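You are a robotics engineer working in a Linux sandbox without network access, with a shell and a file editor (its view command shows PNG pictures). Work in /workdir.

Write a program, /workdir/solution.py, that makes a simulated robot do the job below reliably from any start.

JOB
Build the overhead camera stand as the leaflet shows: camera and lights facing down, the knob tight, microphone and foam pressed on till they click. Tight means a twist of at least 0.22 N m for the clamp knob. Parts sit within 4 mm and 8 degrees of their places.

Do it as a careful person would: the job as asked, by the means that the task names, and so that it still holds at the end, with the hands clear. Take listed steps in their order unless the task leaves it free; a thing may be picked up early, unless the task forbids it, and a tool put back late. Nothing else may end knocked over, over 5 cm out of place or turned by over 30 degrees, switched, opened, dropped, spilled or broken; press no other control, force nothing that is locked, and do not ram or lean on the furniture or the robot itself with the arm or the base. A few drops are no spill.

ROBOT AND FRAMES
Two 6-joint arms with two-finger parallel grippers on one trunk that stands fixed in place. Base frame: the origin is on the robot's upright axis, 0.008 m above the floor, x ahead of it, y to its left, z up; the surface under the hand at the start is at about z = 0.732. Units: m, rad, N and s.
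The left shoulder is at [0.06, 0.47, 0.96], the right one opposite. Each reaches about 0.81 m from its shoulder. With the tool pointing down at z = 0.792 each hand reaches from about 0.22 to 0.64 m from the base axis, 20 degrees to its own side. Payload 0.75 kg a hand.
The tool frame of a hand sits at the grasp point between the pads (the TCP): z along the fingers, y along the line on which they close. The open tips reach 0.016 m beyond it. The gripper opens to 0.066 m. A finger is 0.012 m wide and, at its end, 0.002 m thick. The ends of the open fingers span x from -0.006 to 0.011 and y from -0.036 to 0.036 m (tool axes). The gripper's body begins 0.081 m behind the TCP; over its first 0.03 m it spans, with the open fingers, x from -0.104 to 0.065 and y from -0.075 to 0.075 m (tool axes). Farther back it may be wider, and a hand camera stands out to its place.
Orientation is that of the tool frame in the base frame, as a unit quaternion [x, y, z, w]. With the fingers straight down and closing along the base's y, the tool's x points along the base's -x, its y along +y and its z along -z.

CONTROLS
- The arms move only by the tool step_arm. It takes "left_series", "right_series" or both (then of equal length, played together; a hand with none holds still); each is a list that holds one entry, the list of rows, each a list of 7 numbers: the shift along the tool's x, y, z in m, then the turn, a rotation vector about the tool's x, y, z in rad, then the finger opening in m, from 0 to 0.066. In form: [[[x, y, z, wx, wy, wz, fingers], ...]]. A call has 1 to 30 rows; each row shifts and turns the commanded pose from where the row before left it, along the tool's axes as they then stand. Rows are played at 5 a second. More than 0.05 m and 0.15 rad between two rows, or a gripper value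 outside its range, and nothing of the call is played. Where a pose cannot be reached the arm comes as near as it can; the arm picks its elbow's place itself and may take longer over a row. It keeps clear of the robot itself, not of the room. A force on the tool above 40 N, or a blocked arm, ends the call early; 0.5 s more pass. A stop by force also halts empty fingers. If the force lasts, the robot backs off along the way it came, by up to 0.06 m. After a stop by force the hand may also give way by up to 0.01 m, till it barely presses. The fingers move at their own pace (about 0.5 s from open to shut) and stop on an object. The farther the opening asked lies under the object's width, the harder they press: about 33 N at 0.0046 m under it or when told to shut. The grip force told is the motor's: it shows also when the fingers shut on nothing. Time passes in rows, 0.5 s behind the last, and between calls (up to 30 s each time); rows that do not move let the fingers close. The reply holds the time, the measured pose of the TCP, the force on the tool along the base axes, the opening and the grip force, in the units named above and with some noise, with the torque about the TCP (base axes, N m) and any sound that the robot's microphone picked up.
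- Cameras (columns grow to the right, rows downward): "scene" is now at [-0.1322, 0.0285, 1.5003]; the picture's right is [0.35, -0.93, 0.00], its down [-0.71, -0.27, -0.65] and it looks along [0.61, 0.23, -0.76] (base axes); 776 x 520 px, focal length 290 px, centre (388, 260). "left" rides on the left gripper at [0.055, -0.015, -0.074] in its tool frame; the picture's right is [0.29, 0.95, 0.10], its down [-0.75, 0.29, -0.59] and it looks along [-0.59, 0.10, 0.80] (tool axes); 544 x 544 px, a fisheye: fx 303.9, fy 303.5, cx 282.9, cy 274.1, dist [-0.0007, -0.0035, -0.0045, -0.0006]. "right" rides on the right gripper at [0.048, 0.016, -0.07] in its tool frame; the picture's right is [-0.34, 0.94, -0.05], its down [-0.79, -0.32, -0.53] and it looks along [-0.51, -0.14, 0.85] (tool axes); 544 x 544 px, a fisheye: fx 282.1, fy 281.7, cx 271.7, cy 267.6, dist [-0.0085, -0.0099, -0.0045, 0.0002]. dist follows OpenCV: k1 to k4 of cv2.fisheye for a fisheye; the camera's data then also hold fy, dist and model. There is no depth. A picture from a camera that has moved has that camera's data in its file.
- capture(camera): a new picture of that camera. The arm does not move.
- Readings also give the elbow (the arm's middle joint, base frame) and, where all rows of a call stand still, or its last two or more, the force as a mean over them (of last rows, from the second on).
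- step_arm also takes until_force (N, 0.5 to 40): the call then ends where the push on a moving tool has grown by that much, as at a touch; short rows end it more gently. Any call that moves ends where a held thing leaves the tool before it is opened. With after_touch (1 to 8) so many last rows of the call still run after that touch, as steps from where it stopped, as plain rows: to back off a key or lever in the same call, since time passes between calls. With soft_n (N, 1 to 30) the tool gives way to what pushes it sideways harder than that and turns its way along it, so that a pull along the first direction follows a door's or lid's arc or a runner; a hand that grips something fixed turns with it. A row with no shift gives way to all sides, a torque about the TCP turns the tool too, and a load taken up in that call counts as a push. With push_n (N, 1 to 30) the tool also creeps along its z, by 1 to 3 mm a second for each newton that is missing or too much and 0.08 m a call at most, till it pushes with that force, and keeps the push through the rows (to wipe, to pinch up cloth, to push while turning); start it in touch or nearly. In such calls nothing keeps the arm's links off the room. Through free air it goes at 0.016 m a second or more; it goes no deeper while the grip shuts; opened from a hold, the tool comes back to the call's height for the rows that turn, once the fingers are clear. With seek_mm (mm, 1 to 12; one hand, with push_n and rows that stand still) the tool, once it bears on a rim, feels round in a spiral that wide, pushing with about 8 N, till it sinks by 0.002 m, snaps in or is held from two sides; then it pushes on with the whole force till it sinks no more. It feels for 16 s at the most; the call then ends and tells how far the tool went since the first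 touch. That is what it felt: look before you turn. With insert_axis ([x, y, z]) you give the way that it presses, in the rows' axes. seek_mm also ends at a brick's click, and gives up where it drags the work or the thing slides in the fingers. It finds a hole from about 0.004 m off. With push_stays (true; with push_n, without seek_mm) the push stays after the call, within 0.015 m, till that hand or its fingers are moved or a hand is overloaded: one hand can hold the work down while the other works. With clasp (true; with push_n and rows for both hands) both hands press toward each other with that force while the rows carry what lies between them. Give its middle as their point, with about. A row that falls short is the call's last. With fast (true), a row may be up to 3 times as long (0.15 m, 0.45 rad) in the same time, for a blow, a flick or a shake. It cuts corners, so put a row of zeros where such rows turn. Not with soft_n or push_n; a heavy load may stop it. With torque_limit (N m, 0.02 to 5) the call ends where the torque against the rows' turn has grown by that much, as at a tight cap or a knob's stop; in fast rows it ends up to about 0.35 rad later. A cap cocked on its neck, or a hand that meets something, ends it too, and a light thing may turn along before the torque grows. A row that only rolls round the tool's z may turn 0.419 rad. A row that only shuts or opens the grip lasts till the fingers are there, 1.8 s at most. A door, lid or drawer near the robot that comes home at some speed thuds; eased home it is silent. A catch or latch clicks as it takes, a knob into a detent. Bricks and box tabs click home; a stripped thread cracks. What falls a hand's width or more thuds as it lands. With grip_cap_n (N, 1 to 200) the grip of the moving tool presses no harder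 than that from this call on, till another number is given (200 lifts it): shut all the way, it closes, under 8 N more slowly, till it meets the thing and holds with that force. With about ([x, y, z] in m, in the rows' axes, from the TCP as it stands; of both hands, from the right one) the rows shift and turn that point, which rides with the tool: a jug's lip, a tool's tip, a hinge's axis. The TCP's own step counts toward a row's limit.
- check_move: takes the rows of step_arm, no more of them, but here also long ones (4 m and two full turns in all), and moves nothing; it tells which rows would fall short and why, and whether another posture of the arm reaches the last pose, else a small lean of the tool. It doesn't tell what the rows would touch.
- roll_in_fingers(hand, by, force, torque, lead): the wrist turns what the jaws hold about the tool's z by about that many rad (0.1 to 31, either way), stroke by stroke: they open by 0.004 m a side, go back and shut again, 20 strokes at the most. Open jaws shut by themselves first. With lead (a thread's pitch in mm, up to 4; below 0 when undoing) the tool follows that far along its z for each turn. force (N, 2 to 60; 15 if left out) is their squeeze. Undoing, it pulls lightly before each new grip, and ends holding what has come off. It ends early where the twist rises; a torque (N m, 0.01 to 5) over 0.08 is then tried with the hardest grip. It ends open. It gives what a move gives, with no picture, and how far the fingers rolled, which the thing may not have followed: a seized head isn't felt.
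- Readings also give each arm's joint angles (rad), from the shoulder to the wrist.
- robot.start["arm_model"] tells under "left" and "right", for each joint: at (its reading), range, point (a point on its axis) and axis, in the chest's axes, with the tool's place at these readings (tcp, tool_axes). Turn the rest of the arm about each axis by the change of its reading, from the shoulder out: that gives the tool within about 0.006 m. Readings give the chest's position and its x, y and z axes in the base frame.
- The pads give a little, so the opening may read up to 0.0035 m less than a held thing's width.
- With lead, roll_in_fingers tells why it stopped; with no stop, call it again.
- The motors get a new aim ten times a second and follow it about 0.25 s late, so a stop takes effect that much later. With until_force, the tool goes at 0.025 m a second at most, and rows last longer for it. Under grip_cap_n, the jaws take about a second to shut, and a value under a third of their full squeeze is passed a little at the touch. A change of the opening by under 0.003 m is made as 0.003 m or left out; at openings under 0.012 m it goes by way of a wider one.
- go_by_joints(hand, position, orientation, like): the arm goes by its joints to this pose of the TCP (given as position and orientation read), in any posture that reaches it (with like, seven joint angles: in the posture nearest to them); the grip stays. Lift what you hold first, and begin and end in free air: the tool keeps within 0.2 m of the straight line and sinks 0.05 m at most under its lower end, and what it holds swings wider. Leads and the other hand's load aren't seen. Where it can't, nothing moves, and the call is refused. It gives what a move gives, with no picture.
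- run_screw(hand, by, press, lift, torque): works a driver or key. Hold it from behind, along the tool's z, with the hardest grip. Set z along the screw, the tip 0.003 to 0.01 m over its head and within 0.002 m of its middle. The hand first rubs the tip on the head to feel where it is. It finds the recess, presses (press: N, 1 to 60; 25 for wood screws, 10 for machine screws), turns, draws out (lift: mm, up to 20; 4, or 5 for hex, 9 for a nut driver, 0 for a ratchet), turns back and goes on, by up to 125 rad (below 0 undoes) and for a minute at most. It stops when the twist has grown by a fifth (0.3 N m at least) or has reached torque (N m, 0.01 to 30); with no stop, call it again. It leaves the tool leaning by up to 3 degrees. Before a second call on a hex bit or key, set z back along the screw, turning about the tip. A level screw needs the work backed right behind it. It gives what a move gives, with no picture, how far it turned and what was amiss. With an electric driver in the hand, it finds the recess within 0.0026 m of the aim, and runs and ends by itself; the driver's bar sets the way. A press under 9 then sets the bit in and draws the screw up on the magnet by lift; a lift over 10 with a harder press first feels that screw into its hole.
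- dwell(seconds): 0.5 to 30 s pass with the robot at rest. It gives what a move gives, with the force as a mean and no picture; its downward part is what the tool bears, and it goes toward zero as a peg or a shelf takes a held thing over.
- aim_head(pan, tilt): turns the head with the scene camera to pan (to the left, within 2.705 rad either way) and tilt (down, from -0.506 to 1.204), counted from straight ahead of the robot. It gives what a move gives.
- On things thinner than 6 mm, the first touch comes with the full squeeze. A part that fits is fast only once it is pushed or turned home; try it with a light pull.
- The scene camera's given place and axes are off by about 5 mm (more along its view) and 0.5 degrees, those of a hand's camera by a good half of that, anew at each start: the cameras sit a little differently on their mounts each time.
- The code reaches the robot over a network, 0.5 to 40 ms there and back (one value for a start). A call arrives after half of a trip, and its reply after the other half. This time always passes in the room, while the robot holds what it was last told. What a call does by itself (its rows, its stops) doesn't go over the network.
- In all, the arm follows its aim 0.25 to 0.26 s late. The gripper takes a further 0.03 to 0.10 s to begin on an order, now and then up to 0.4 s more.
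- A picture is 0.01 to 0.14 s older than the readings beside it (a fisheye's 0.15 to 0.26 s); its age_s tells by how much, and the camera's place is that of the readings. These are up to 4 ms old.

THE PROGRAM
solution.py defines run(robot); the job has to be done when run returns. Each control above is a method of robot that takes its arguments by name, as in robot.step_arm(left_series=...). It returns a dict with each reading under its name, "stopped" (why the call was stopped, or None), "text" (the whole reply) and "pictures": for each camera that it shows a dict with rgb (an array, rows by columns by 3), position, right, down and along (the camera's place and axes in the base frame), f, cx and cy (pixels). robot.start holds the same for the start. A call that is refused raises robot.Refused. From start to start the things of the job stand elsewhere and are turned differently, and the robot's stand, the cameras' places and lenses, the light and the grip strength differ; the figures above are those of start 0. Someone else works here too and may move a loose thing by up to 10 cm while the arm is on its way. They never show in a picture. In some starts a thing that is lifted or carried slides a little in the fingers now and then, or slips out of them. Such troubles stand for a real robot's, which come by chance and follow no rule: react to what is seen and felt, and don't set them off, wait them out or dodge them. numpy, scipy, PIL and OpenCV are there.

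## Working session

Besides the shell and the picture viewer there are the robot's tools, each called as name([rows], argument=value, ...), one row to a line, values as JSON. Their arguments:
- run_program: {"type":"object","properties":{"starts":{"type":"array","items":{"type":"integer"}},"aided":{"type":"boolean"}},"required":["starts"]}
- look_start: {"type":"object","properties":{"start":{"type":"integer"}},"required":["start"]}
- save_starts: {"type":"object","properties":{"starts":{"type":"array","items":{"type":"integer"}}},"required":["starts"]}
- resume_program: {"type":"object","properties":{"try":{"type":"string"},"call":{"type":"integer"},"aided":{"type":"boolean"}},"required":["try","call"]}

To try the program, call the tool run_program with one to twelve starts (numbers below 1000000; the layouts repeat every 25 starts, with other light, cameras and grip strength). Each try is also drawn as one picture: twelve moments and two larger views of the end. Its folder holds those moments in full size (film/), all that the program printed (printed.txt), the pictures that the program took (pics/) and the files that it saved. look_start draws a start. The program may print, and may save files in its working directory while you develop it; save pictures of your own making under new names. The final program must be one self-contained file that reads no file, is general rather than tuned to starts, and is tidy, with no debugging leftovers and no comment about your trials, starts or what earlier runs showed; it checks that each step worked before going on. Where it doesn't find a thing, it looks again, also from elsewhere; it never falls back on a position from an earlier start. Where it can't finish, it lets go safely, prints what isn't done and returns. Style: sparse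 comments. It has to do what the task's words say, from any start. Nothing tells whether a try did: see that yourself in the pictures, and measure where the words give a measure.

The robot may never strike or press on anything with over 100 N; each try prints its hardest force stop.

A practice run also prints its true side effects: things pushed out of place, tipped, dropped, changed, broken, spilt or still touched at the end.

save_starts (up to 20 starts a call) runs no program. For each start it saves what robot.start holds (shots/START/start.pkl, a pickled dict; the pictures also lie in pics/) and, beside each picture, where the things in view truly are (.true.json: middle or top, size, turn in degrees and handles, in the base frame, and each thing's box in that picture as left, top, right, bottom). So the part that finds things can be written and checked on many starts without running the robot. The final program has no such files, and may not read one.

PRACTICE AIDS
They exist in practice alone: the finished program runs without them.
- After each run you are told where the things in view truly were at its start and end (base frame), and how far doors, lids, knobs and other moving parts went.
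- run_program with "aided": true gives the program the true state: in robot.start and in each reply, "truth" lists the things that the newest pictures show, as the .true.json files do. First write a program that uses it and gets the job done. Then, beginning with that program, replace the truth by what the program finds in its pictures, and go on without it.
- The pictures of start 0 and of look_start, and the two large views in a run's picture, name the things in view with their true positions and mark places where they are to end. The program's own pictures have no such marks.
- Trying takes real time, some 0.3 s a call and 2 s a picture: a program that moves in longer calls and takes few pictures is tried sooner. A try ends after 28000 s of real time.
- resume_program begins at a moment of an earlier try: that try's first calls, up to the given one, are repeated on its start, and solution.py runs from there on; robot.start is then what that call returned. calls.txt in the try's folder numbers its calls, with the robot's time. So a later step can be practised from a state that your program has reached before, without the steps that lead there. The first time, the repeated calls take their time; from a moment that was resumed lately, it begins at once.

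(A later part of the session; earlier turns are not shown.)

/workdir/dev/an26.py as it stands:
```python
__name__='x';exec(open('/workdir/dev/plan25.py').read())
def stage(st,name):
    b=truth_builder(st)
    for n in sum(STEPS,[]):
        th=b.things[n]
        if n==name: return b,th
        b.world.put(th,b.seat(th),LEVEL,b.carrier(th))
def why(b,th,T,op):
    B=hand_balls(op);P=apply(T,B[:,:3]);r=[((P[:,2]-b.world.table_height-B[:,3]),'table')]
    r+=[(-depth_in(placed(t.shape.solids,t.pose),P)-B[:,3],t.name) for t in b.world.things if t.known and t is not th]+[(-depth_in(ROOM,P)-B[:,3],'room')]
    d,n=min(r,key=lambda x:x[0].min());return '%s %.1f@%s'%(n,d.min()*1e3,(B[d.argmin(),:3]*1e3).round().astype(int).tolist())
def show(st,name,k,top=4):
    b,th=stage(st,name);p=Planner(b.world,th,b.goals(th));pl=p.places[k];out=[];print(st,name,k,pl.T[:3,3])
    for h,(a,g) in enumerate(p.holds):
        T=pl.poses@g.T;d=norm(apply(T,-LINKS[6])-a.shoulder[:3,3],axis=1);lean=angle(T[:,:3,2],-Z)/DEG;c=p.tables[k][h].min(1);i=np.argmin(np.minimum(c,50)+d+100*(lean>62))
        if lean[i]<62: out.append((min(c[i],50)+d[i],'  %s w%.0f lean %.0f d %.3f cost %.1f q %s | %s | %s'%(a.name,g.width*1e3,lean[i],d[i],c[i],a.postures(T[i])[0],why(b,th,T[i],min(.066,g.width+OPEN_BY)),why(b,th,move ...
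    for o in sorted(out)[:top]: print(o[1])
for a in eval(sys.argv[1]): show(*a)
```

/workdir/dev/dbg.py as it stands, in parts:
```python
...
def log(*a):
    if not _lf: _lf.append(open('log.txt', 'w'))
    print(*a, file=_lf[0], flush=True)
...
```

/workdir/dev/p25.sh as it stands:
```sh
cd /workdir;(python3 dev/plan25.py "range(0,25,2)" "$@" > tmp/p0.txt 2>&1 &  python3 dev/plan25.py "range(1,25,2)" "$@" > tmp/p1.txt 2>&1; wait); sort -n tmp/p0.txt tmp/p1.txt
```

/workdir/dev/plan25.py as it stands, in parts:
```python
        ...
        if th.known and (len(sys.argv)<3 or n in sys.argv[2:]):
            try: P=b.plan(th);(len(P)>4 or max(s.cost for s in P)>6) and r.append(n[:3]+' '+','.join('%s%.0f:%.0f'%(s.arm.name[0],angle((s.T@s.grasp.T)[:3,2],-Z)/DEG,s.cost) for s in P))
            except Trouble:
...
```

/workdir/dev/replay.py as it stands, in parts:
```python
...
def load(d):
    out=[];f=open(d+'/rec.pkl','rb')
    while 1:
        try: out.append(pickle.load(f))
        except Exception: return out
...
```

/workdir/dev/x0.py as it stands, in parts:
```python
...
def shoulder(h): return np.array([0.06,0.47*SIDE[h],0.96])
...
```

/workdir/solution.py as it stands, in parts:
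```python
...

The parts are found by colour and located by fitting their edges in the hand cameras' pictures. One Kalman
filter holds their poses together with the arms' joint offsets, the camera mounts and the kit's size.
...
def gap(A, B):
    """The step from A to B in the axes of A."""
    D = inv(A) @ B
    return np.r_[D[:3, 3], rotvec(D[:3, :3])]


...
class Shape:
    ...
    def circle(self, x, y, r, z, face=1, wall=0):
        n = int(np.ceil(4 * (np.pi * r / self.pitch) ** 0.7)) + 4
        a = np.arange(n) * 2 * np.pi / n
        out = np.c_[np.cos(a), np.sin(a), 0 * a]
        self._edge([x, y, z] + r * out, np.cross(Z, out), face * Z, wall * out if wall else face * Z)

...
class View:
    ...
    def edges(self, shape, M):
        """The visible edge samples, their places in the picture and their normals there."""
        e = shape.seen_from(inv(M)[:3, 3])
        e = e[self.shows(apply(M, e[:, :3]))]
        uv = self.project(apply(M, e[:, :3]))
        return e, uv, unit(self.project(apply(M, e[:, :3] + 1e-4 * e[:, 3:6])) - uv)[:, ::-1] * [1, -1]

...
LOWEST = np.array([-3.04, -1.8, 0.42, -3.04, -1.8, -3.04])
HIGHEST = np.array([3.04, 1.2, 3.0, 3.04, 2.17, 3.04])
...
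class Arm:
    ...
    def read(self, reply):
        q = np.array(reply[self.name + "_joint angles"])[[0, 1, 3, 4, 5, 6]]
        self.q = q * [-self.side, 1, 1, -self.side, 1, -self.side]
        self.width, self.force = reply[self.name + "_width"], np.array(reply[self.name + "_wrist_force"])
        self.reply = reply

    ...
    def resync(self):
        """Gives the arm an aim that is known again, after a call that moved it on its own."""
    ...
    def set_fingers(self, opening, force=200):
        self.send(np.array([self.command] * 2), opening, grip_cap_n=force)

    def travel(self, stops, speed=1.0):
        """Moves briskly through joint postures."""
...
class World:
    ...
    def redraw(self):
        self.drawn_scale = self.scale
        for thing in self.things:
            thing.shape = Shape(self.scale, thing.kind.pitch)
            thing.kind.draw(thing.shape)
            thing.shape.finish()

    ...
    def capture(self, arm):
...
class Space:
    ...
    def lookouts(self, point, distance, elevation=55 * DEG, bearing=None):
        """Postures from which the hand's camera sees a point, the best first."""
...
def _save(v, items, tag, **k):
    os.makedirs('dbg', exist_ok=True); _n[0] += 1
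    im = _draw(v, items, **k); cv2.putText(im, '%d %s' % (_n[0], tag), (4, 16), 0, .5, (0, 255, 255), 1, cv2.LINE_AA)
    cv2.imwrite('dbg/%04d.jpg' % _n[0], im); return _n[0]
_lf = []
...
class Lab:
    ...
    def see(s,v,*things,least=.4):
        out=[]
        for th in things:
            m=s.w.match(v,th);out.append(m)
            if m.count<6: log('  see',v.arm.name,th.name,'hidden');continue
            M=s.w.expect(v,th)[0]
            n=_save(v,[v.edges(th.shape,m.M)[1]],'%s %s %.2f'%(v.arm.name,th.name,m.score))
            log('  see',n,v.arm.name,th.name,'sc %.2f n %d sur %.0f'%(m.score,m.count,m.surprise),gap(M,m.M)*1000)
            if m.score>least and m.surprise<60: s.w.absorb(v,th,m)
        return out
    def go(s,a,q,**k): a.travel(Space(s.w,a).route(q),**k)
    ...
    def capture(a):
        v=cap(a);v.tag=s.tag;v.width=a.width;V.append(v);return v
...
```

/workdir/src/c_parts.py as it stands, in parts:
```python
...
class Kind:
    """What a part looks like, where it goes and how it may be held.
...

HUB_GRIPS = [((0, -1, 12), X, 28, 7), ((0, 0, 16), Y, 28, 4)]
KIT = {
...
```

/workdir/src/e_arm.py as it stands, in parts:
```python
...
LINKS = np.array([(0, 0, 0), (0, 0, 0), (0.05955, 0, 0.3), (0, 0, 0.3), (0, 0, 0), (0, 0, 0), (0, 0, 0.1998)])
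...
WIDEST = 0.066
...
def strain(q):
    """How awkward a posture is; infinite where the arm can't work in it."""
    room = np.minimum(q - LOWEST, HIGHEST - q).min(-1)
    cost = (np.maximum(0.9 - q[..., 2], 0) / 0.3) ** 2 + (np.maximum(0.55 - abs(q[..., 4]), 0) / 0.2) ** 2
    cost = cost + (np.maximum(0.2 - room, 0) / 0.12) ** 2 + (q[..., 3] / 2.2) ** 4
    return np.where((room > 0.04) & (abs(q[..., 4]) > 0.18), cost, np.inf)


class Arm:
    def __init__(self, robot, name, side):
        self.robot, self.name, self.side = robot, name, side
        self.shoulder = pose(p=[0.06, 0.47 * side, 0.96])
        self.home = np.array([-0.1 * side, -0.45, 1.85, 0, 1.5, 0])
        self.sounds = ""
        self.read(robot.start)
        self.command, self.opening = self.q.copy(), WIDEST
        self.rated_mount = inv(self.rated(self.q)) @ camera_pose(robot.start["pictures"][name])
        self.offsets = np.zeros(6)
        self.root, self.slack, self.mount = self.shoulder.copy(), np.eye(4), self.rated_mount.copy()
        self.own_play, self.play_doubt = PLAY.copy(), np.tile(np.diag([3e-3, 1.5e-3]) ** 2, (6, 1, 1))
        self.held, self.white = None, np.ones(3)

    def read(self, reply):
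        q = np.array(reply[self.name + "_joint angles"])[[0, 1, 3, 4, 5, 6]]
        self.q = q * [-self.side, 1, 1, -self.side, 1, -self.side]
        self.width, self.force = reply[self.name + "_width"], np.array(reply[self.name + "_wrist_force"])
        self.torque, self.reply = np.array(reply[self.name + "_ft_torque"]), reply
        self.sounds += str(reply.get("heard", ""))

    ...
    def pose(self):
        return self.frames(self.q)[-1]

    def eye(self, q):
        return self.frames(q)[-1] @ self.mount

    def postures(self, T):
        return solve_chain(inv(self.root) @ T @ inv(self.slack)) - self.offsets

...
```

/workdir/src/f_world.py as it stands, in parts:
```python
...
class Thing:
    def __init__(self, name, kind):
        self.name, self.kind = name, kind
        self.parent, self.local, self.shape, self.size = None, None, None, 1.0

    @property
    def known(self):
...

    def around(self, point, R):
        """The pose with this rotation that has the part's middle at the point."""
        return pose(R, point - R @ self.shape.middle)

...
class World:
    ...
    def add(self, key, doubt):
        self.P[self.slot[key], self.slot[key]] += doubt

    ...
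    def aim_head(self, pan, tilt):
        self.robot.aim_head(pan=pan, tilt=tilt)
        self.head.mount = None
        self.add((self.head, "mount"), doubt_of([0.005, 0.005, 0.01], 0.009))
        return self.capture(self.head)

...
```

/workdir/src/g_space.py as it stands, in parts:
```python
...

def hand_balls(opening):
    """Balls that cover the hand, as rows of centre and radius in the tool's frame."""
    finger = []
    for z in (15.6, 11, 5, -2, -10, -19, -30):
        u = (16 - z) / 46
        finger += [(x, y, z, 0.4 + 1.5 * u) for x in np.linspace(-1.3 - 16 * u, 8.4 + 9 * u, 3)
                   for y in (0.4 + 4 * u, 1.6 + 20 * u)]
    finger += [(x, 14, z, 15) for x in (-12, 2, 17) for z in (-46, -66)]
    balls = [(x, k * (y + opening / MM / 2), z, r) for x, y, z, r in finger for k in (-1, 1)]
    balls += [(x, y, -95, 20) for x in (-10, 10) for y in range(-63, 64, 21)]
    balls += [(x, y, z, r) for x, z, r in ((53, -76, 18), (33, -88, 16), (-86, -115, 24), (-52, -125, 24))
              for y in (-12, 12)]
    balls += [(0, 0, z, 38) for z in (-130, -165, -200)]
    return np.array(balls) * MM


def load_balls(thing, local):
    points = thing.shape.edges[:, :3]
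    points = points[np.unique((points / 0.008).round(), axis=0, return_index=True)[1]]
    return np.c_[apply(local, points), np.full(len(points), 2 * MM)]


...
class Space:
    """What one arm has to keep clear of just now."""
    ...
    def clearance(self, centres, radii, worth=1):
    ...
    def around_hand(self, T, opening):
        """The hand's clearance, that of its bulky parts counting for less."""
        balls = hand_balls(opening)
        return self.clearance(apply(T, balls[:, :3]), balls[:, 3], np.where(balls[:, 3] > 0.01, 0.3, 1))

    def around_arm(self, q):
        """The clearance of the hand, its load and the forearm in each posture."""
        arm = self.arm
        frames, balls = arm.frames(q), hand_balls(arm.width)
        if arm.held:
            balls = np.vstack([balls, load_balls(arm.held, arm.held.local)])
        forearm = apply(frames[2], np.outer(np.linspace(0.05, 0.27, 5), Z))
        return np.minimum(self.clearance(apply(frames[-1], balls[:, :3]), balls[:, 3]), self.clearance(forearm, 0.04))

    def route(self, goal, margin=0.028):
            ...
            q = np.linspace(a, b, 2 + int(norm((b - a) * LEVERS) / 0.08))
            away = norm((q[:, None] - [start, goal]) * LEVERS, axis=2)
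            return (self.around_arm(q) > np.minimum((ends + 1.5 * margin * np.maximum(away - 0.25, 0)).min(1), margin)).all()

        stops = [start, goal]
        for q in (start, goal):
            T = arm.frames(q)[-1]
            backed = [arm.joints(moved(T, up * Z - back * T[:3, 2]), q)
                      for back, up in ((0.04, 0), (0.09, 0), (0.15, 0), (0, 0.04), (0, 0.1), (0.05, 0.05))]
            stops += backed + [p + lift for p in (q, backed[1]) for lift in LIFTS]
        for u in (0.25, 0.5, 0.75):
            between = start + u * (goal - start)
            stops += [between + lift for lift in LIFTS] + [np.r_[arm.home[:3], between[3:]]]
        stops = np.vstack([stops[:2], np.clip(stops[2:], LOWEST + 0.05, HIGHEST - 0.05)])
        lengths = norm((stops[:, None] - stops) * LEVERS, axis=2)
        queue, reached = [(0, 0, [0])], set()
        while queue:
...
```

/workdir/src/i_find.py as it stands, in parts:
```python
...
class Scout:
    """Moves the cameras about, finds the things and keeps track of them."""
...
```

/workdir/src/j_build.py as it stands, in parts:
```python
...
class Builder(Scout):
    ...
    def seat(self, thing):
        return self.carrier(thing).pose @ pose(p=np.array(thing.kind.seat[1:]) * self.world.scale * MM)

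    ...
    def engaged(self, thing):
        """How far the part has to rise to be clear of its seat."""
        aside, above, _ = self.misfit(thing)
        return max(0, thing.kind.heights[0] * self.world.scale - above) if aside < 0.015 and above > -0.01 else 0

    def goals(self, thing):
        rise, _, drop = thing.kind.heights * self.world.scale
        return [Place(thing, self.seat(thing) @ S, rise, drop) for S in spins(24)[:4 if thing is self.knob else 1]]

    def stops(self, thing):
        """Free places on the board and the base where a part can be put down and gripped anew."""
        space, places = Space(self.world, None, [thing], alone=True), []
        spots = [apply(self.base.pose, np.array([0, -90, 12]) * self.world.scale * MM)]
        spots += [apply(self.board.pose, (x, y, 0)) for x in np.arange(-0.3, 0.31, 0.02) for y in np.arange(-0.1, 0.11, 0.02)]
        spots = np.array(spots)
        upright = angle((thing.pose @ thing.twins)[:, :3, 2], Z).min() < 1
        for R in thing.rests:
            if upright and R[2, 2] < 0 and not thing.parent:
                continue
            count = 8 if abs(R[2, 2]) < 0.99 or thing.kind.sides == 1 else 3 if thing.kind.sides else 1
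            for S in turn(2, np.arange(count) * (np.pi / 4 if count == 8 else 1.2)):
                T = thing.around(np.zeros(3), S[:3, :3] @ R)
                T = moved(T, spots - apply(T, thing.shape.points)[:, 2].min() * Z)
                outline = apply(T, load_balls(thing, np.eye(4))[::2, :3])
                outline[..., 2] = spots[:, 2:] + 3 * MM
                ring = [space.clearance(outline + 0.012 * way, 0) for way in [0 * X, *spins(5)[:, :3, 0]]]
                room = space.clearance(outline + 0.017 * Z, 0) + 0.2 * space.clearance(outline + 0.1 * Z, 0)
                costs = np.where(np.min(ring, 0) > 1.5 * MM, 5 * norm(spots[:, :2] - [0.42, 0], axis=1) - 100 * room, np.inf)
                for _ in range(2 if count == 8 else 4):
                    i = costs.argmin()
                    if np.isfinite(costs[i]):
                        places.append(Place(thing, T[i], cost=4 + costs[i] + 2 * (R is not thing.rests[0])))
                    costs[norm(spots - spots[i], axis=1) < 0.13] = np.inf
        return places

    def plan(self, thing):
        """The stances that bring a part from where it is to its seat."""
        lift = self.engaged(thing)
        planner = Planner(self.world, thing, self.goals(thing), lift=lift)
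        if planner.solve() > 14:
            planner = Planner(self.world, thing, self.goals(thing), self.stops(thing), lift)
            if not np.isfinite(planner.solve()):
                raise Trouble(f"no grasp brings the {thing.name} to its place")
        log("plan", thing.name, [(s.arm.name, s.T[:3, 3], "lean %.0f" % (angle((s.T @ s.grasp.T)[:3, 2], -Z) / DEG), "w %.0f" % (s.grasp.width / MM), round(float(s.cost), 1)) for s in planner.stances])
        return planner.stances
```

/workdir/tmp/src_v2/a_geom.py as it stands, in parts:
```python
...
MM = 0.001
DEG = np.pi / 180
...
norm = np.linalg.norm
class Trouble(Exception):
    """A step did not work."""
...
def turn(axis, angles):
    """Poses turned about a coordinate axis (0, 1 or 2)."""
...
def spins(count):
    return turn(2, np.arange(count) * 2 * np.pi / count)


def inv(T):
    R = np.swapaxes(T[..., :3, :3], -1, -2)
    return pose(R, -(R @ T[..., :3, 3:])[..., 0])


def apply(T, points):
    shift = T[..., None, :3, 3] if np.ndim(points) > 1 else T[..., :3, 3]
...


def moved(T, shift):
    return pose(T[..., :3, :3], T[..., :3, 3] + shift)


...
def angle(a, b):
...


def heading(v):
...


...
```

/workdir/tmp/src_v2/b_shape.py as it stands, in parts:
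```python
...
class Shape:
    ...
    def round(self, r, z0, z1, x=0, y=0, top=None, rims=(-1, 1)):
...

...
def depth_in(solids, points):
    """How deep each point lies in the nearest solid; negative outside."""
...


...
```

```bash
cd /workdir && python3 -c "
import pickle
s=pickle.load(open('shots/0/start.pkl','rb'))
for j in s['arm_model']['left']['joints'] if 'joints' in s['arm_model']['left'] else [s['arm_model']['left']]: print(j)
" | cut -c1-300; cat > src/h_plan.py <<'EOF'


# ---------------------------------------------------------------- grasps

GAPS = np.array([14, 10, 7]) * MM       # how much wider than a part the fingers open, from roomy to tight
HOVERS = np.array([22, 15, 9]) * MM     # how high above a place a part is brought before it is lowered
SKEWS = np.array([0, -15, 15, -30, 30]) * DEG


class Grasp:
    """The tool's pose in a part's frame, with the part's width between the fingers."""

    def __init__(self, T, width, cost=0.0, firm=True):
        self.T, self.width, self.cost, self.firm = T, width, cost, firm
        self.openings = np.minimum(width + GAPS, WIDEST)

    def fits(self, thing):
        balls = np.vstack([hand_balls(self.openings[0]), hand_balls(self.width + (1.5 if self.firm else 7) * MM)])
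        return (depth_in(thing.shape.solids, apply(self.T, balls[:, :3])) + balls[:, 3]).max() < 0


def grasps_of(thing, scale, rough):
    """The pinches of a part at every lean of the hand. Rough ones are skewed and serve only to carry it."""
    grasps, kind = [], thing.kind
    for rank, (middle, axis, width, beyond) in enumerate(kind.grips):
        for y, skewed in itertools.product((axis, -axis)[:1 + kind.sides % 2], SKEWS if rough and kind.keyed else [0]):
            upright = pose(p=np.array(middle) * scale * MM) @ turn(2, skewed) @ pose(np.c_[np.cross(y, -Z), y, -Z])
            tools = upright @ turn(1, np.arange(-180, 180, 7.5) * DEG) @ pose(p=np.array([-3.5, 0, beyond - 16]) * MM)
            grasps += [Grasp(T, width * scale * MM * (1 + 0.7 * abs(skewed)), 0.6 * rank + 6 * abs(skewed), not skewed)
                       for T in tools]
    return grasps


class Place:
    """A pose of a part, with what it costs each arm to have it there in each grasp."""

    def __init__(self, thing, T, rise=0.0, drop=0.0, cost=0.0):
        self.T, self.rise, self.drop, self.cost = T, rise, drop, cost
        self.poses = T @ thing.twins

    def rate(self, arm, grasps, floor):
        """Costs by grasp, twin and wrist posture, leaving obstacles aside."""
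        tools = self.poses @ np.array([grasp.T for grasp in grasps])[:, None]
        lean = angle(tools[..., :3, 2], -Z)
        usable = lean < np.where(tools[..., 2, 3] - floor > 0.08, 95 * DEG, 62 * DEG)
        usable &= norm(apply(tools, -LINKS[6]) - arm.shoulder[:3, 3], axis=-1) < 0.605
        cost = np.full(lean.shape + (2,), np.inf, np.float32)
        T = tools[usable]
        q, above = arm.postures(T), arm.postures(moved(T, (self.rise + HOVERS[0]) * Z))
        cost[usable] = (np.maximum(strain(q), 0.7 * strain(above)) + (lean[usable, None] / (32 * DEG)) ** 2
                        + np.where(abs(q - above).max(-1) < 1, 0, np.inf))
        return cost

    def room(self, space, tools, opening, hover):
        """The hand's clearance at the place and on its ways in and out."""
        tools = moved(tools, self.drop * Z)
        ways = [tools @ pose(p=-u * hover * Z) for u in (0, 1, 2.2)]
        ways += [moved(tools, u * (self.rise - self.drop + hover) * Z) for u in (0.5, 1)]
        return space.around_hand(np.array(ways), opening).min(0)

    def crowding(self, space, grasp, twins):
        """What the obstacles add to those costs."""
        tools = self.poses[twins] @ grasp.T
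        roomy, tight = (self.room(space, tools, grasp.openings[k], HOVERS[k]) for k in (0, -1))
        tight = np.minimum(tight, 0.3 * space.around_forearm(space.arm.postures(tools)[:, 0]))
        cost = 3 * np.exp(-np.maximum(tight, -MM) / (1.5 * MM)) + 1.5 * np.exp(-np.maximum(roomy, 0) / (2 * MM))
        return np.where(tight > -MM, cost, np.inf)


class Stance:
    """One way of having a part at a place: the arm, its grasp and posture, and the part's pose."""

    def __init__(self, place, space, grasp, twin, branch, cost):
        self.place, self.arm, self.grasp, self.twin, self.cost = place, space.arm, grasp, twin, cost
        self.T = place.poses[twin]
        tool = self.T @ grasp.T
        self.q = self.arm.postures(tool)[branch]
        self.opening, self.hover = max(itertools.product(grasp.openings, HOVERS), key=lambda pair: (
            min(place.room(space, tool, *pair), 2.5 * MM) + 0.1 * sum(pair)))


class Planner:
    """Finds the cheapest chain of grasps that brings a part to one of its goals, by way of other places."""

    REGRIP = 5.0

    def __init__(self, world, thing, goals, stops=(), lift=0.0, rough=False):
        self.thing, self.spaces = thing, {arm: Space(world, arm, [thing], alone=True) for arm in world.arms}
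        grasps = grasps_of(thing, world.scale, rough)
        self.holder = thing.parent if thing.parent in world.arms else None
        if self.holder:
            grasps.append(Grasp(inv(thing.local), self.holder.width + 1.5 * MM, np.inf, self.holder.firm))
        self.holds = list(itertools.product(world.arms, grasps))
        self.places = [*goals, *stops] + ([] if self.holder else [Place(thing, thing.pose, lift)])
        self.goals = len(goals)
        self.tables = [np.concatenate([place.rate(arm, grasps, world.table_height) for arm in world.arms])
                       for place in self.places]
        self.best = np.array([table.min((1, 2)) for table in self.tables])
        self.best[:self.goals, [not grasp.firm for _, grasp in self.holds]] = np.inf
        self.effort = np.array([grasp.cost + thing.mistrust(grasp.T) for grasp in grasps] * 2)
        self.checked, self.stances = set(), []

    def chain(self):
        """The cheapest list of (place, hold) by the present costs."""
        extra = np.array([place.cost for place in self.places])
        taking = self.best + self.effort
        remaining = np.where(np.arange(len(self.places)) < self.goals, extra, np.inf)
        for _ in range(4):
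            holding = (self.best + remaining[:, None]).min(0)
            remaining[self.goals:] = (extra + self.REGRIP + (taking + holding).min(1))[self.goals:]
        holding = (self.best + remaining[:, None]).min(0)
        links, place = [], len(self.places) - 1
        if self.holder:
            hold = max(i for i, (arm, _) in enumerate(self.holds) if arm is self.holder)
            place, total = (self.best[:, hold] + remaining).argmin(), holding[hold]
            links.append((place, hold))
        else:
            total = remaining[place] - self.REGRIP
        while np.isfinite(total) and place >= self.goals:
            hold = (taking[place] + holding).argmin()
            links.append((place, hold))
            place = (self.best[:, hold] + remaining).argmin()
            links.append((place, hold))
        return links, total

    def solve(self):
        """Checks the cheapest chains for obstacles till one stands, and returns its cost."""
        while True:
            links, total = self.chain()
            if not np.isfinite(total):
                return total
            if self.checked.issuperset(links):
                for p, h in links:
                    (arm, grasp), choice = self.holds[h], divmod(self.tables[p][h].argmin(), 2)
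                    self.stances.append(Stance(self.places[p], self.spaces[arm], grasp, *choice, self.best[p, h]))
                return total
            for p, h in set(links) - self.checked:
                (arm, grasp), costs = self.holds[h], self.tables[p][h]
                twins = np.flatnonzero(np.isfinite(costs).any(1))
                costs[twins] += self.places[p].crowding(self.spaces[arm], grasp, twins)[:, None]
                self.best[p, h] = costs.min()
                self.checked.add((p, h))
                if np.isfinite(grasp.cost) and not grasp.fits(self.thing):
                    self.best[:, h] = np.inf
EOF
python3 - <<'EOF'
p='/workdir/src/g_space.py';s=open(p).read()
s=s.replace("def hand_balls(opening):","@functools.lru_cache(64)\ndef hand_balls(opening):")
s=s.replace('''        forearm = apply(frames[2], np.outer(np.linspace(0.05, 0.27, 5), Z))
        return np.minimum(self.clearance(apply(frames[-1], balls[:, :3]), balls[:, 3]), self.clearance(forearm, 0.04))
''','''        return np.minimum(self.clearance(apply(arm.frames(q)[-1], balls[:, :3]), balls[:, 3]), self.around_forearm(q))
''')
s=s.replace('''        arm = self.arm
        frames, balls = arm.frames(q), hand_balls(arm.width)
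''','''        arm, balls = self.arm, hand_balls(self.arm.width)
''')
s=s.replace('''    def around_arm(self, q):''','''    def around_forearm(self, q):
        return self.clearance(apply(self.arm.frames(q)[2], np.outer(np.linspace(0.05, 0.27, 6), Z)), 0.038)

    def around_arm(self, q):''')
s=s.replace("(0, 0.1), (0.05, 0.05))]","(0, 0.1), (0.05, 0.05),\n                                       (0.08, 0.08 * T[2, 2]), (0.16, 0.12 * T[2, 2]))]")
open(p,'w').write(s)

p='/workdir/src/f_world.py';s=open(p).read()
s=s.replace('''None, None, None, 1.0
''','''None, None, None, 1.0
        self.tried = []
''')
s=s.replace('''    def around(self, point, R):''','''    def mistrust(self, grasp):
        """A cost on grasps like those that were tried already."""
        return sum(1.5 * np.exp(-((self.twins @ T - grasp)[:, :3] ** 2 @ [5, 5, 5, 1e4]).sum(1).min()) for T in self.tried)

    def around(self, point, R):''')
open(p,'w').write(s)
p='/workdir/src/e_arm.py';s=open(p).read()
s=s.replace("self.held, self.white = None, np.ones(3)","self.held, self.firm, self.white = None, True, np.ones(3)")
open(p,'w').write(s)

p='/workdir/src/c_parts.py';s=open(p).read()
a=s.index('HUB_GRIPS')
s=s[:a]+'''HUB_GRIPS = [((0, -1, 12), X, 28, 7), ((0, 0, 16), Y, 28, 4), ((0, 0, 17), X, 28, 2)]
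PUCK_GRIPS = [((0, 0, 19), Y, 40, 4), ((0, 0, 22), Y, 40, 2)]
KIT = {
    "board": Kind(draw_board, "", pitch=5),
    "leaflet": Kind(draw_leaflet, "pale", pitch=7),
    "base": Kind(draw_base, "dark", pitch=3),
    "post": Kind(draw_post, "pale", ("base", 0, 0, 12), 55.5, 4,
                 [((0, 0, z), Y, 20, b) for z, b in ((100, 6), (125, 6), (78, 5), (110, 2), (140, 2), (50, 2), (25, 2))],
                 pitch=2.5),
    "yoke": Kind(draw_yoke, "red", ("post", 0, 0, 150), 73, 1,
                 HUB_GRIPS + [((x, -21, 4), Y, 14, 2) for x in (-40, 40)], pitch=3, lead=16),
    "spacer": Kind(draw_spacer, "dark", ("post", 0, 0, 172), 51, 4, [((0, 0, 7), Y, 28, 2), ((0, 0, 11), Y, 28, 1)],
                   flips=True, lead=16),
    "boom": Kind(draw_boom, "blue", ("post", 0, 0, 186), 37, 1,
                 HUB_GRIPS + [((0, y, 4), X, 24, 2) for y in (-30, -62)], pitch=2.5, lead=16),
    "washer": Kind(draw_washer, "pale", ("post", 0, 0, 208), 15, 0, [((0, 0, 1.5), Y, 24, b) for b in (2.5, 0.9)],
                   flips=True, drop=4),
    "knob": Kind(draw_knob, "dark", ("post", 0, 0, 211), 12, 6,
                 [((0, 0, z), axis, 33.5, b) for z, b in ((14, 5), (16, 2)) for axis in (Y, X)]),
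    "battery": Kind(draw_battery, "green", ("base", 62, 0, 12), 6, 2,
                    [((0, 0, 11), Y, 32, 2), ((0, 0, 12), X, 50, 2)] + [((x, 0, 13), Y, 32, 2) for x in (-16, 16)]
                    + [((0, y, 13), X, 50, 2) for y in (-10, 10)]),
    "first light": Kind(draw_puck, "dark", ("yoke", 80, -75, -2.2), 9.5, 0, PUCK_GRIPS),
    "second light": Kind(draw_puck, "dark", ("yoke", -80, -75, -2.2), 9.5, 0, PUCK_GRIPS),
    "weight": Kind(draw_weight, "yellow", ("boom", 0, 56, 8), 24, 0, [((0, 0, 9), Y, 38, 3), ((0, 0, 13), Y, 38, 2)],
                   flips=True),
    "camera": Kind(draw_camera, "pale dark", ("boom", 0, -100, -0.5), 8, 1,
                   [((0, 0, 22), Y, 40, 4), ((0, 0, 23), X, 58, 4)] + [((x, 0, 24), Y, 40, 3) for x in (-15, 15)]),
    "microphone": Kind(draw_microphone, "pale dark", ("boom", 0, -48, 8), 10, 0,
                       [((0, 0, z), Y, 18, b) for z, b in ((16, 4), (20, 2), (8, 2))], clicks=True),
    "foam": Kind(draw_foam, "orange", ("microphone", 0, 0, 26), 13, 0, [((0, 0, 12), Y, 24, 5), ((0, 0, 15), Y, 24, 2)],
                 clicks=True),
}
'''
open(p,'w').write(s)

p='/workdir/src/j_build.py';s=open(p).read()
a=s.index('    def stops')
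s=s[:a]+'''    def stops(self, thing):
        """Free places on the base and the board where a part can be put down and gripped anew."""
        space, places = Space(self.world, None, [thing], alone=True), []
        on_base = np.array([(x, y, 12) for x in (-60, 0, 60) for y in (-75, -120)]) * self.world.scale * MM
        on_board = [(x, y, 0) for x in np.arange(-0.3, 0.31, 0.02) for y in np.linspace(-0.115, 0.115, 11)]
        spots = np.vstack([apply(self.base.pose, on_base), apply(self.board.pose, on_board)])
        spots = spots[space.clearance(spots[:, None] + 0.025 * Z, 0) > 0.022]
        costs = (4 * norm(spots[:, :2] - [0.38, 0], axis=1) - 12 * space.clearance(spots[:, None] + 0.06 * Z, 0)
                 - 8 * space.clearance(spots[:, None] + 0.15 * Z, 0) + 1.5)
        corners = load_balls(thing, np.eye(4))[:, :3]
        for R in thing.rests if (thing.pose @ thing.twins)[:, 2, 2].max() < 0.8 else [max(thing.rests, key=lambda R: R[2, 2])]:
            count = 1 if abs(R[2, 2]) > 0.99 and not thing.kind.sides else 9
            for T in thing.around(np.zeros(3), spins(count)[:, :3, :3] @ R) if R[2, 2] > -0.5 or len(thing.rests) == 1 else ():
                T = moved(T, spots - apply(T, thing.shape.points)[:, 2].min() * Z)
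                outline = apply(T, corners[::1 + len(corners) // 60])
                outline[..., 2] = spots[:, 2:] + 0.012
                open_costs = np.where(space.clearance(outline, 0) > 0.0105, costs, np.inf)
                for _ in range(4 if count > 1 else 16):
                    i = open_costs.argmin()
                    if np.isfinite(open_costs[i]):
                        places.append(Place(thing, T[i], cost=costs[i]))
                    open_costs[norm(spots - spots[i], axis=1) < (0.12 if count > 1 else 0.055)] = np.inf
        return places

    def plan(self, thing):
        """The stances that bring a part from where it is to its seat."""
        stops = []
        for rough, enough in ((False, 14), (False, 30), (True, np.inf)):
            planner = Planner(self.world, thing, self.goals(thing), stops, self.engaged(thing), rough)
            if planner.solve() < enough:
                log("plan", thing.name, [(s.arm.name, s.T[:3, 3], "lean %.0f" % (angle((s.T @ s.grasp.T)[:3, 2], -Z) / DEG), "w %.0f" % (s.grasp.width / MM), round(float(s.cost), 1)) for s in planner.stances])
                return planner.stances
            stops = stops or self.stops(thing)
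        raise Trouble(f"no grasp brings the {thing.name} to its place")
'''
open(p,'w').write(s)
p='/workdir/dev/plan25.py';s=open(p).read()
s=s.replace("(len(P)>4 or max(s.cost for s in P)>6)","(len(P)>2 or max(s.cost for s in P)>6)").replace("'%s%.0f:%.0f'%(s.arm.name[0],","'%s%.0f:%.0f'%(s.arm.name[0]+'~'*(not s.grasp.firm),")
open(p,'w').write(s)
EOF
bash dev/p25.sh
```

```text
{'at': [0.05952, -0.04241, 0.0, 1.71915, -0.0014, 1.48318, 0.0576], 'range': [[-3.05433, 3.05433], [-1.81514, 1.22173], [0.0, 0.0], [0.03491, 3.10669], [-3.05433, 3.05433], [-1.8326, 2.19911], [-3.05433, 3.05433]], 'point': [[0.06, 0.47, -0.048], [0.06, 0.47, 0.0], [0.06, 0.47, 0.0], [0.1067, 0.4672
0 yaw -92 [0.41 0.09] pos l15:0,l15:1,r37:4,r52:3 | cam r16:0,r16:0,r7:0,r23:1 5s
1 yaw 146 [ 0.42 -0.02] POST goal 92/140 98/136 start 0/0 0/0 | boo r8:0,r7:0,r15:1,r15:1 | bat r7:2,r7:0,r52:4,r52:7 | cam r7:0,r7:0,r40:2,r38:6 | mic r15:2,r90:11 16s
2 yaw -96 [0.49 0.04] pos l15:1,l15:0,r45:4,r45:2 | boo r30:2,r30:3,r45:3,r45:3 7s
3 yaw -105 [ 0.54 -0.05] pos r~40:7,r~40:3,r45:4,r45:2 | yok l30:2,l30:1,r38:3,r38:2 | spa l30:2,l60:6,l30:1,l60:4 | bat r38:6,r38:7 | fir l23:0,l23:2,r23:2,r23:1 11s
4 yaw -91 [0.49 0.03] pos l30:2,l30:1,l45:3,l45:2 | bat r30:1,r30:6 | mic r15:1,r75:7 4s
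5 yaw -95 [0.55 0.02] POST goal 75/101 62/79 start 0/0 0/0 | boo r23:1,r22:1,r52:3,r53:4 | bat r38:2,r38:6 | wei l23:1,l23:2,r52:4,r53:8 10s
6 yaw -86 [0.56 0.04] pos l~27:7,l~27:1,l37:3,l52:3 | yok l7:0,l7:0,l30:1,l30:2 | boo r7:0,r7:1,l45:4,l45:3 | BATTERY goal 0/0 0/24 start 0/0 0/0 | wei l52:4,l52:8 6s
7 yaw -149 [0.43 0.07] pos l15:1,l15:1,l45:4,l45:2 | bat r38:3,r38:6 7s
8 yaw -88 [0.49 0.14] pos l15:1,l15:0,l45:3,l45:2 | boo r23:1,r23:1,l23:1,l23:1 | BATTERY goal 0/102 0/0 start 0/0 84/102 | sec l3:1,l17:3,l54:5,l38:1 24s
9 yaw -96 [ 0.53 -0.01] pos r~33:6,r~33:3,r30:3,r60:4 | boo r0:1,r0:2,r45:3,r45:2 | wei l7:0,l7:1,r45:3,r45:7 14s
10 yaw -175 [ 0.44 -0.08] pos r~27:5,r~27:3,l38:3,l53:3 | yok l23:2,l23:1,r7:0,r8:1 | bat r38:2,r38:7 | wei l52:3,l53:8 | mic r9:0,r83:7 7s
11 yaw -97 [ 0.46 -0.02] foa r0:7,r90:11 15s
12 yaw -94 [0.44 0.11] pos l0:2,l90:9 | boo r0:0,r0:0,r45:3,r45:3 | cam r16:1,r16:0,r14:0,r30:1 8s
13 yaw -97 [ 0.43 -0.03] yok l8:1,l7:0,r15:0,r15:1 | fir l42:2,l52:3,l23:0,l23:2 38s
14 yaw -82 [0.48 0.09] pos l15:0,l15:0,l45:3,l45:2 | boo r15:0,r15:0,l30:3,l30:1 | bat r52:6,r52:4 8s
15 yaw -97 [0.45 0.07] pos l0:0,l90:9 | cam r16:0,r16:0,r14:3,r30:2 6s
16 yaw -79 [0.46 0.08] pos l23:1,l22:1,l45:4,l45:2 6s
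17 yaw -95 [0.52 0.06] pos l~27:4,l~27:1,l45:4,l45:2 | boo r30:1,r30:2,l38:2,l38:2 | mic r8:1,r82:8 6s
18 yaw -86 [0.5  0.16] pos l8:1,l8:0,l38:3,l52:3 | boo r15:0,r15:0,l0:0,l0:1 | BATTERY goal 0/102 0/0 start 0/0 6/8 | mic r17:2,r82:9 7s
19 yaw -98 [ 0.53 -0.02] pos r~33:6,r~33:3,r45:4,r45:2 | yok l15:0,l15:0,r30:1,r30:1 | boo r23:1,r22:1,r38:2,r38:2 | bat r45:7,r45:8 | fir l15:0,l15:1,r30:3,r30:1 | mic r17:2,r82:8 12s
20 yaw -94 [ 0.55 -0.03] pos r~33:6,r~33:3,r45:3,r45:2 | yok l7:1,l7:0,r45:3,r45:3 | spa l60:6,l60:5 | fir l23:1,l23:2,r23:2,r22:1 | wei l23:1,l23:1,r52:3,r52:6 13s
21 yaw -89 [0.44 0.09] pos l15:1,l15:1,r45:4,r45:2 | WEIGHT goal 84/84 41/52 start 5/68 0/56 | cam r40:4,r40:2,r14:1,r30:1 32s
22 yaw -1 [0.46 0.16] pos l23:2,l22:1,r22:2,r68:6 | boo r7:0,r7:1,l7:1,l7:0 | bat r0:0,r0:0,l38:4,l38:6 | cam l34:7,l30:2 | mic r1:1,r0:1,r38:2,r52:4 12s
23 yaw -94 [0.45 0.01] KNOB goal 80/80 75/75 start 0/33 0/0 | foa r30:4,r47:6,r45:3,r45:2 17s
24 yaw 78 [ 0.35 -0.07] yok l22:1,l23:1,l30:1,l30:2 | bat r45:2,r45:5,l45:3,l45:5 | sec l22:1,l22:1,r38:3,r37:1 16s
```

```bash
cd /workdir && python3 - <<'EOF'
p='src/h_plan.py';s=open(p).read()
s=s.replace("""            tools = upright @ turn(1, np.arange(-180, 180, 7.5) * DEG) @ pose(p=np.array([-3.5, 0, beyond - 16]) * MM)
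""","""            back = pose(p=np.array([-3.5, 0, beyond - 16 - 11 * abs(skewed)]) * MM)
            tools = upright @ turn(1, np.arange(-180, 180, 7.5) * DEG) @ back
""")
open(p,'w').write(s)
p='dev/an26.py';s=open(p).read()
a=s.index('def show');b=s.index('for a in eval')
s=s[:a]+'''def show(st,name,k,top=4,rough=False):
    b,th=stage(st,name);p=Planner(b.world,th,b.goals(th),rough=rough);pl=p.places[k];out=[];print(st,name,k,pl.T[:3,3],b.world.scale)
    for h,(a,g) in enumerate(p.holds):
        T=pl.poses@g.T;d=norm(apply(T,-LINKS[6])-a.shoulder[:3,3],axis=1);lean=angle(T[:,:3,2],-Z)/DEG;c=p.tables[k][h].min(1)
        for i in np.flatnonzero(np.isfinite(c)):
            r=pl.room(p.spaces[a],T[i],g.openings[-1],HOVERS[-1])
            out.append((-r,'  %s w%.0f fit %d lean %.0f az %.0f cost %.1f room %.1f fore %.0f| %s | %s | %s'%(a.name,g.width*1e3,g.fits(th),lean[i],heading(T[i,:3,2])/DEG,c[i],r*1e3,1e3*p.spaces[a].around_forearm(a.postures(T[i])[0]),why(b,th,T[i],g.openings[-1]),why(b,th,moved(T[i],(pl.rise+HOVERS[-1])*Z),g.openings[-1]),why(b,th,T[i]@pose(p=-.02*Z),g.openings[-1]))))
    for o in sorted(out)[:top]: print(o[1])
'''+s[b:]
open(p,'w').write(s)
EOF
python3 dev/an26.py "[(8,'battery',0,6),(18,'battery',0,3),(18,'battery',0,4,1),(6,'battery',0,4),(6,'battery',-1,4,1),(1,'post',-1,4,1),(5,'post',-1,4,1),(21,'weight',-1,3)]"
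```

```text
8 battery 0 [0.49 0.08 0.75] 0.99
  left w50 fit 1 lean 52 az 2 cost 2.9 room -1.1 fore 28| base -3.6@[-86, -12, -115] | yoke -1.9@[0, 0, -130] | yoke 8.1@[0, 0, -130]
  left w50 fit 1 lean 52 az 2 cost 2.9 room -1.4 fore 22| base -4.6@[-86, -12, -115] | yoke -0.9@[0, 0, -130] | yoke 1.9@[0, 0, -130]
  left w50 fit 1 lean 60 az 2 cost 3.8 room -3.7 fore 17| board -12.3@[-86, -12, -115] | base -7.8@[-86, 12, -115] | board -2.3@[-86, -12, -115]
  left w50 fit 1 lean 52 az 2 cost 2.9 room -3.8 fore 12| base -3.9@[17, -42, -46] | base -2.1@[1, -45, -19] | base 0.6@[13, -41, -10]
  left w50 fit 1 lean 45 az 2 cost 2.1 room -4.6 fore 5| boom -6.8@[0, 0, -200] | yoke -15.4@[0, 0, -130] | yoke -14.6@[0, 0, -130]
  left w32 fit 1 lean 60 az -88 cost 3.8 room -4.8 fore 11| post -15.9@[53, 12, -76] | post -15.9@[53, 12, -76] | board -4.9@[-86, -12, -115]
18 battery 0 [0.51 0.1  0.75] 0.965
  left w48 fit 1 lean 52 az 4 cost 2.9 room -1.5 fore 49| base -4.9@[-86, -12, -115] | yoke -4.2@[0, 0, -130] | yoke 0.6@[0, 0, -130]
  left w48 fit 1 lean 52 az 4 cost 2.9 room -1.6 fore 42| base -3.9@[-86, -12, -115] | yoke -5.2@[0, 0, -130] | yoke 8.3@[53, -12, -76]
  left w48 fit 1 lean 60 az 4 cost 3.8 room -3.9 fore 31| board -12.9@[-86, -12, -115] | base -4.3@[-86, -12, -115] | board -2.9@[-86, -12, -115]
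18 battery 0 [0.51 0.1  0.75] 0.965
  right w42 fit 1 lean 60 az 64 cost 5.5 room 2.7 fore 62| base 5.3@[8, -25, 16] | yoke 9.2@[-86, 12, -115] | base 14.5@[8, 25, 16]
  right w37 fit 1 lean 60 az 79 cost 4.9 room 2.1 fore 62| base 3.1@[8, -22, 16] | yoke 16.8@[-86, 12, -115] | camera 9.9@[53, -12, -76]
  right w42 fit 1 lean 52 az 64 cost 5.3 room 0.9 fore 62| board 3.0@[-86, -12, -115] | yoke 4.1@[53, -12, -76] | yoke 6.7@[53, -12, -76]
  right w37 fit 1 lean 52 az 79 cost 3.9 room 0.8 fore 62| yoke 2.6@[-86, 12, -115] | yoke 2.7@[-86, 12, -115] | yoke 13.5@[-86, 12, -115]
6 battery 0 [ 0.57 -0.02  0.76] 0.94
  right w47 fit 1 lean 52 az 4 cost 3.0 room -1.0 fore 51| base -0.4@[-86, -12, -115] | yoke -3.4@[0, 0, -130] | yoke 4.8@[53, -12, -76]
  right w47 fit 1 lean 52 az 4 cost 3.2 room -2.3 fore 48| base -5.2@[-86, -12, -115] | yoke -7.5@[0, 0, -130] | yoke 3.1@[0, 0, -130]
  right w47 fit 1 lean 60 az 4 cost 4.1 room -4.1 fore 39| board -13.5@[-86, -12, -115] | base -0.7@[-86, -12, -115] | board -3.5@[-86, -12, -115]
  right w47 fit 1 lean 60 az 4 cost 4.3 room -4.3 fore 40| board -14.4@[-86, -12, -115] | base -10.1@[-86, -12, -115] | board -4.4@[-86, -12, -115]
6 battery -1 [ 0.69 -0.13  0.75] 0.94
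  right w41 fit 1 lean 38 az 31 cost 2.3 room 5.3 fore 62| board 11.6@[8, -24, 16] | board 20.6@[8, -24, 16] | foam 26.0@[13, 27, -10]
  right w41 fit 1 lean 45 az 31 cost 4.4 room 5.2 fore 62| board 8.9@[-1, -24, 16] | board 17.9@[-1, -24, 16] | camera 21.9@[-86, 12, -115]
  right w36 fit 1 lean 37 az 46 cost 3.1 room 4.1 fore 62| board 9.3@[-1, -22, 16] | board 18.3@[-1, -22, 16] | foam 18.1@[-8, -23, -2]
  right w41 fit 1 lean 45 az 31 cost 4.0 room 3.4 fore 62| board 10.8@[-1, -24, 16] | board 19.8@[-1, -24, 16] | foam 18.0@[-10, -27, -10]
1 post -1 [0.64 0.13 0.77] 0.945
  left w26 fit 1 lean 30 az -8 cost 1.6 room 3.5 fore 62| board 3.5@[-1, 18, 16] | board 12.5@[-1, 18, 16] | board 20.9@[-1, 18, 16]
  left w26 fit 1 lean 30 az -8 cost 2.0 room 3.5 fore 62| board 3.5@[-1, -18, 16] | board 12.5@[-1, -18, 16] | board 20.9@[-1, -18, 16]
  left w26 fit 1 lean 31 az -23 cost 1.0 room 3.0 fore 62| board 3.0@[-1, 18, 16] | board 12.0@[-1, 18, 16] | board 20.1@[-1, 18, 16]
  left w26 fit 1 lean 31 az -23 cost 1.6 room 3.0 fore 62| board 3.0@[-1, 18, 16] | board 12.0@[-1, 18, 16] | board 20.1@[-1, 18, 16]
5 post -1 [0.65 0.1  0.76] 0.9249999999999999
  left w25 fit 1 lean 33 az -33 cost 2.5 room 2.3 fore 62| board 2.3@[-1, 18, 16] | board 11.3@[-1, 18, 16] | board 19.0@[-1, 18, 16]
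  left w25 fit 1 lean 33 az -33 cost 2.8 room 2.2 fore 62| board 2.2@[8, -18, 16] | board 11.2@[8, -18, 16] | board 19.0@[8, -18, 16]
  left w25 fit 1 lean 37 az -45 cost 2.1 room 1.6 fore 62| board 1.6@[-1, 18, 16] | board 10.6@[-1, 18, 16] | board 17.6@[-1, 18, 16]
  left w25 fit 1 lean 37 az -45 cost 3.4 room 1.6 fore 62| board 1.6@[-1, 18, 16] | board 10.6@[-1, 18, 16] | board 17.6@[-1, 18, 16]
21 weight -1 [0.28 0.13 0.74] 0.96
  left w36 fit 1 lean 0 az 111 cost 0.0 room 0.4 fore 18| board 1.1@[-3, 23, 11] | yoke 1.4@[-52, 12, -125] | yoke 1.4@[-52, 12, -125]
  left w36 fit 1 lean 0 az 0 cost 0.0 room 0.4 fore 18| board 1.1@[-3, 23, 11] | yoke 1.4@[-52, 12, -125] | yoke 1.4@[-52, 12, -125]
  left w36 fit 1 lean 0 az 0 cost 0.0 room 0.4 fore 18| yoke 1.4@[-52, 12, -125] | yoke 1.4@[-52, 12, -125] | yoke 1.4@[-52, 12, -125]
```

```bash
cd /workdir && cat > dev/dbg.py <<'EOF'


# ---- development only
import pickle, time, os, sys
cv2.setNumThreads(1)
np.set_printoptions(suppress=True, linewidth=200, precision=3)
_n = [0]; _lf = []; _clock = [0, 0]
def _draw(v, items, size=400, crop=True):
    im = (255 * (v.image[..., ::-1].clip(0, 255) / 255.) ** .7).astype('u1')
    al = np.vstack(list(items) + [np.zeros((0, 2))])
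    if crop and len(al): c = (al.min(0) + al.max(0)) / 2; r = (al.max(0) - al.min(0)).max() / 2 + 35
    else: c = np.array(im.shape[1::-1]) / 2; r = c.max()
    z = size / 2 / r
    im = cv2.warpAffine(im, np.array([[z, 0, size / 2 - z * c[0]], [0, z, size / 2 - z * c[1]]]), (size, size), flags=cv2.INTER_CUBIC)
    for u in (al - c) * z + size / 2: cv2.circle(im, (int(u[0] * 16), int(u[1] * 16)), 8, (0, 255, 0), -1, cv2.LINE_AA, 4)
    return im
def _save(v, items, tag, **k):
    os.makedirs('dbg', exist_ok=True); _n[0] += 1
    im = _draw(v, items, **k); cv2.putText(im, '%d %s' % (_n[0], tag), (4, 16), 0, .55, (0, 255, 255), 1, cv2.LINE_AA)
    cv2.imwrite('dbg/%04d.jpg' % _n[0], im); return _n[0]
def _f(x):
    if isinstance(x, np.ndarray): return '[' + ' '.join(('%.3f' if abs(x).max() < 1.3 and len(x) < 4 else '%.1f') % y for y in x.ravel()) + ']'
    if isinstance(x, (list, tuple)): return '(' + ' '.join(map(_f, x)) + ')'
    return '%.4g' % x if isinstance(x, (float, np.floating)) else str(x)
def log(*a):
    if not _lf: _lf.append(open('log.txt', 'w'))
    print(_clock[0], *map(_f, a), file=_lf[0], flush=True)
def log_match(w, v, th, m, tag, good):
    if m.count < 6: return
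    n = _save(v, [v.edges(th.shape, m.M)[1]], '%s %s %.2f' % (v.camera.name[0], th.name, m.score))
    log('    see', n, v.camera.name[0], th.name, tag, 'ok' if good else 'BAD', '%.2f n%d s%.0f' % (m.score, m.count, m.surprise),
        gap(inv(v.pose) @ th.pose @ pose(p=th.shape.middle), m.M @ pose(p=th.shape.middle)) * 1000 if th.known else '')
def log_view(v, things, tag):
    v.blockers = []; log('    view', _save(v, [v.edges(t.shape, inv(v.pose) @ t.pose)[1] for t in things], tag, size=700), tag)
def log_arm(a, tag, *rest):
    log('  ', a.name[0], tag, *rest, 'F', a.force * 1.0, 'w %.1f' % (a.width * 1000), a.reply.get('heard', ''))
class Recorder:
    def __init__(s, robot):
        s._r = robot; s.start = robot.start; s.Refused = robot.Refused; s._f = open('rec.pkl', 'wb'); s._put('start', {}, robot.start)
    def _put(s, name, k, r):
        if isinstance(r, dict): r = dict(r, pictures={c: {a: b for a, b in p.items() if a != 'rgb'} for c, p in r.get('pictures', {}).items()})
        pickle.dump((name, k, r), s._f); s._f.flush()
    def __getattr__(s, name):
        def call(**k):
            _clock[0] += 1
            try: r = getattr(s._r, name)(**k)
            except s.Refused as e: s._put(name, k, str(e)); log('REFUSED', name, e); raise
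            s._put(name, k, r); _clock[1] = r.get('time_s', _clock[1])
            if r.get('heard') or r.get('stopped'): log('EVENT', r.get('heard'), r.get('stopped'))
            for a in ('left', 'right'):
                if norm(r.get(a + '_wrist_force', 0)) > 18: log('FORCE', a, r[a + '_wrist_force'])
            return r
        return call
class _P(pickle.Pickler):
    def persistent_id(s, o):
        if isinstance(o, Recorder): return 'robot'
        if isinstance(o, Kind): return 'K' + [n for n in KIT if KIT[n] is o][0]
        if isinstance(o, type) and globals().get(o.__name__) is o and o.__module__ == Kind.__module__: return 'C' + o.__name__
def log_checkpoint(b, tag):
    os.makedirs('ck', exist_ok=True); _P(open('ck/%d.pkl' % _clock[0], 'wb')).dump(b)
    log('=====', tag, 't %.0f cpu %.0f' % (_clock[1], time.process_time()))
def restore(path, robot):
    class U(pickle.Unpickler):
        def persistent_load(s, i): return robot if i == 'robot' else KIT[i[1:]] if i[0] == 'K' else globals()[i[1:]]
    b = U(open(path, 'rb')).load(); b.world.redraw(); _clock[0] = int(os.path.basename(path)[:-4]); return b
EOF
cat > mk.sh <<'EOF'
#!/bin/bash
cd /workdir; cat src/[a-z]_*.py dev/dbg.py "$@" > solution.py; python3 -m py_compile solution.py
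EOF
cat > dev/e8.py <<'EOF'
def run(robot):
    robot=Recorder(robot);s=Scout(robot);L,R=s.arms;V=[]
    for a in s.arms: a.resync();a.travel([a.home])
    s.world.aim_head(0,.75)
    # left hand held level across the head's view
    for roll in(0,90,180):
        v=s.world.capture(s.world.head);C=v.pose
        T=C@pose(np.c_[[0,1,0],[0,0,1],[1,0,0]],[.07,0,.42])@turn(2,(roll-20*0)*DEG)
        q=L.postures(T);q=q[strain(q).argmin()];log(q);L.travel([np.clip(q,LOWEST,HIGHEST)]);L.set_fingers(.04)
        V.append((s.world.capture(s.world.head),L.pose))
    pickle.dump([(v.image,v.pose,v.focal,v.centre,T) for v,T in V],open('v.pkl','wb'))
    T=pose(np.c_[[0,0,1],[1,0,0],[0,1,0]],[.36,-.02,1.1])
    L.travel([L.home]);V=[]
    for roll in(0,90):
        q=R.postures(T@turn(2,roll*DEG));R.travel([q[strain(q).argmin()]])
        p=apply(R.pose,[-.015,0,-.11])
        for b in(0,-.3):
            q=next(Space(s.world,L).lookouts(p,.2,elevation=0,bearing=b));s.go(L,q);v=s.world.capture(L);V.append((v.image,v.pose,v.focal,v.centre,R.pose,v.lens))
        s.go(L,L.home)
    pickle.dump(V,open('w.pkl','wb'))
    robot.aim_head(pan=2.5,tilt=-.4)
EOF
./mk.sh dev/e8.py
```

```text
(no output)
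```

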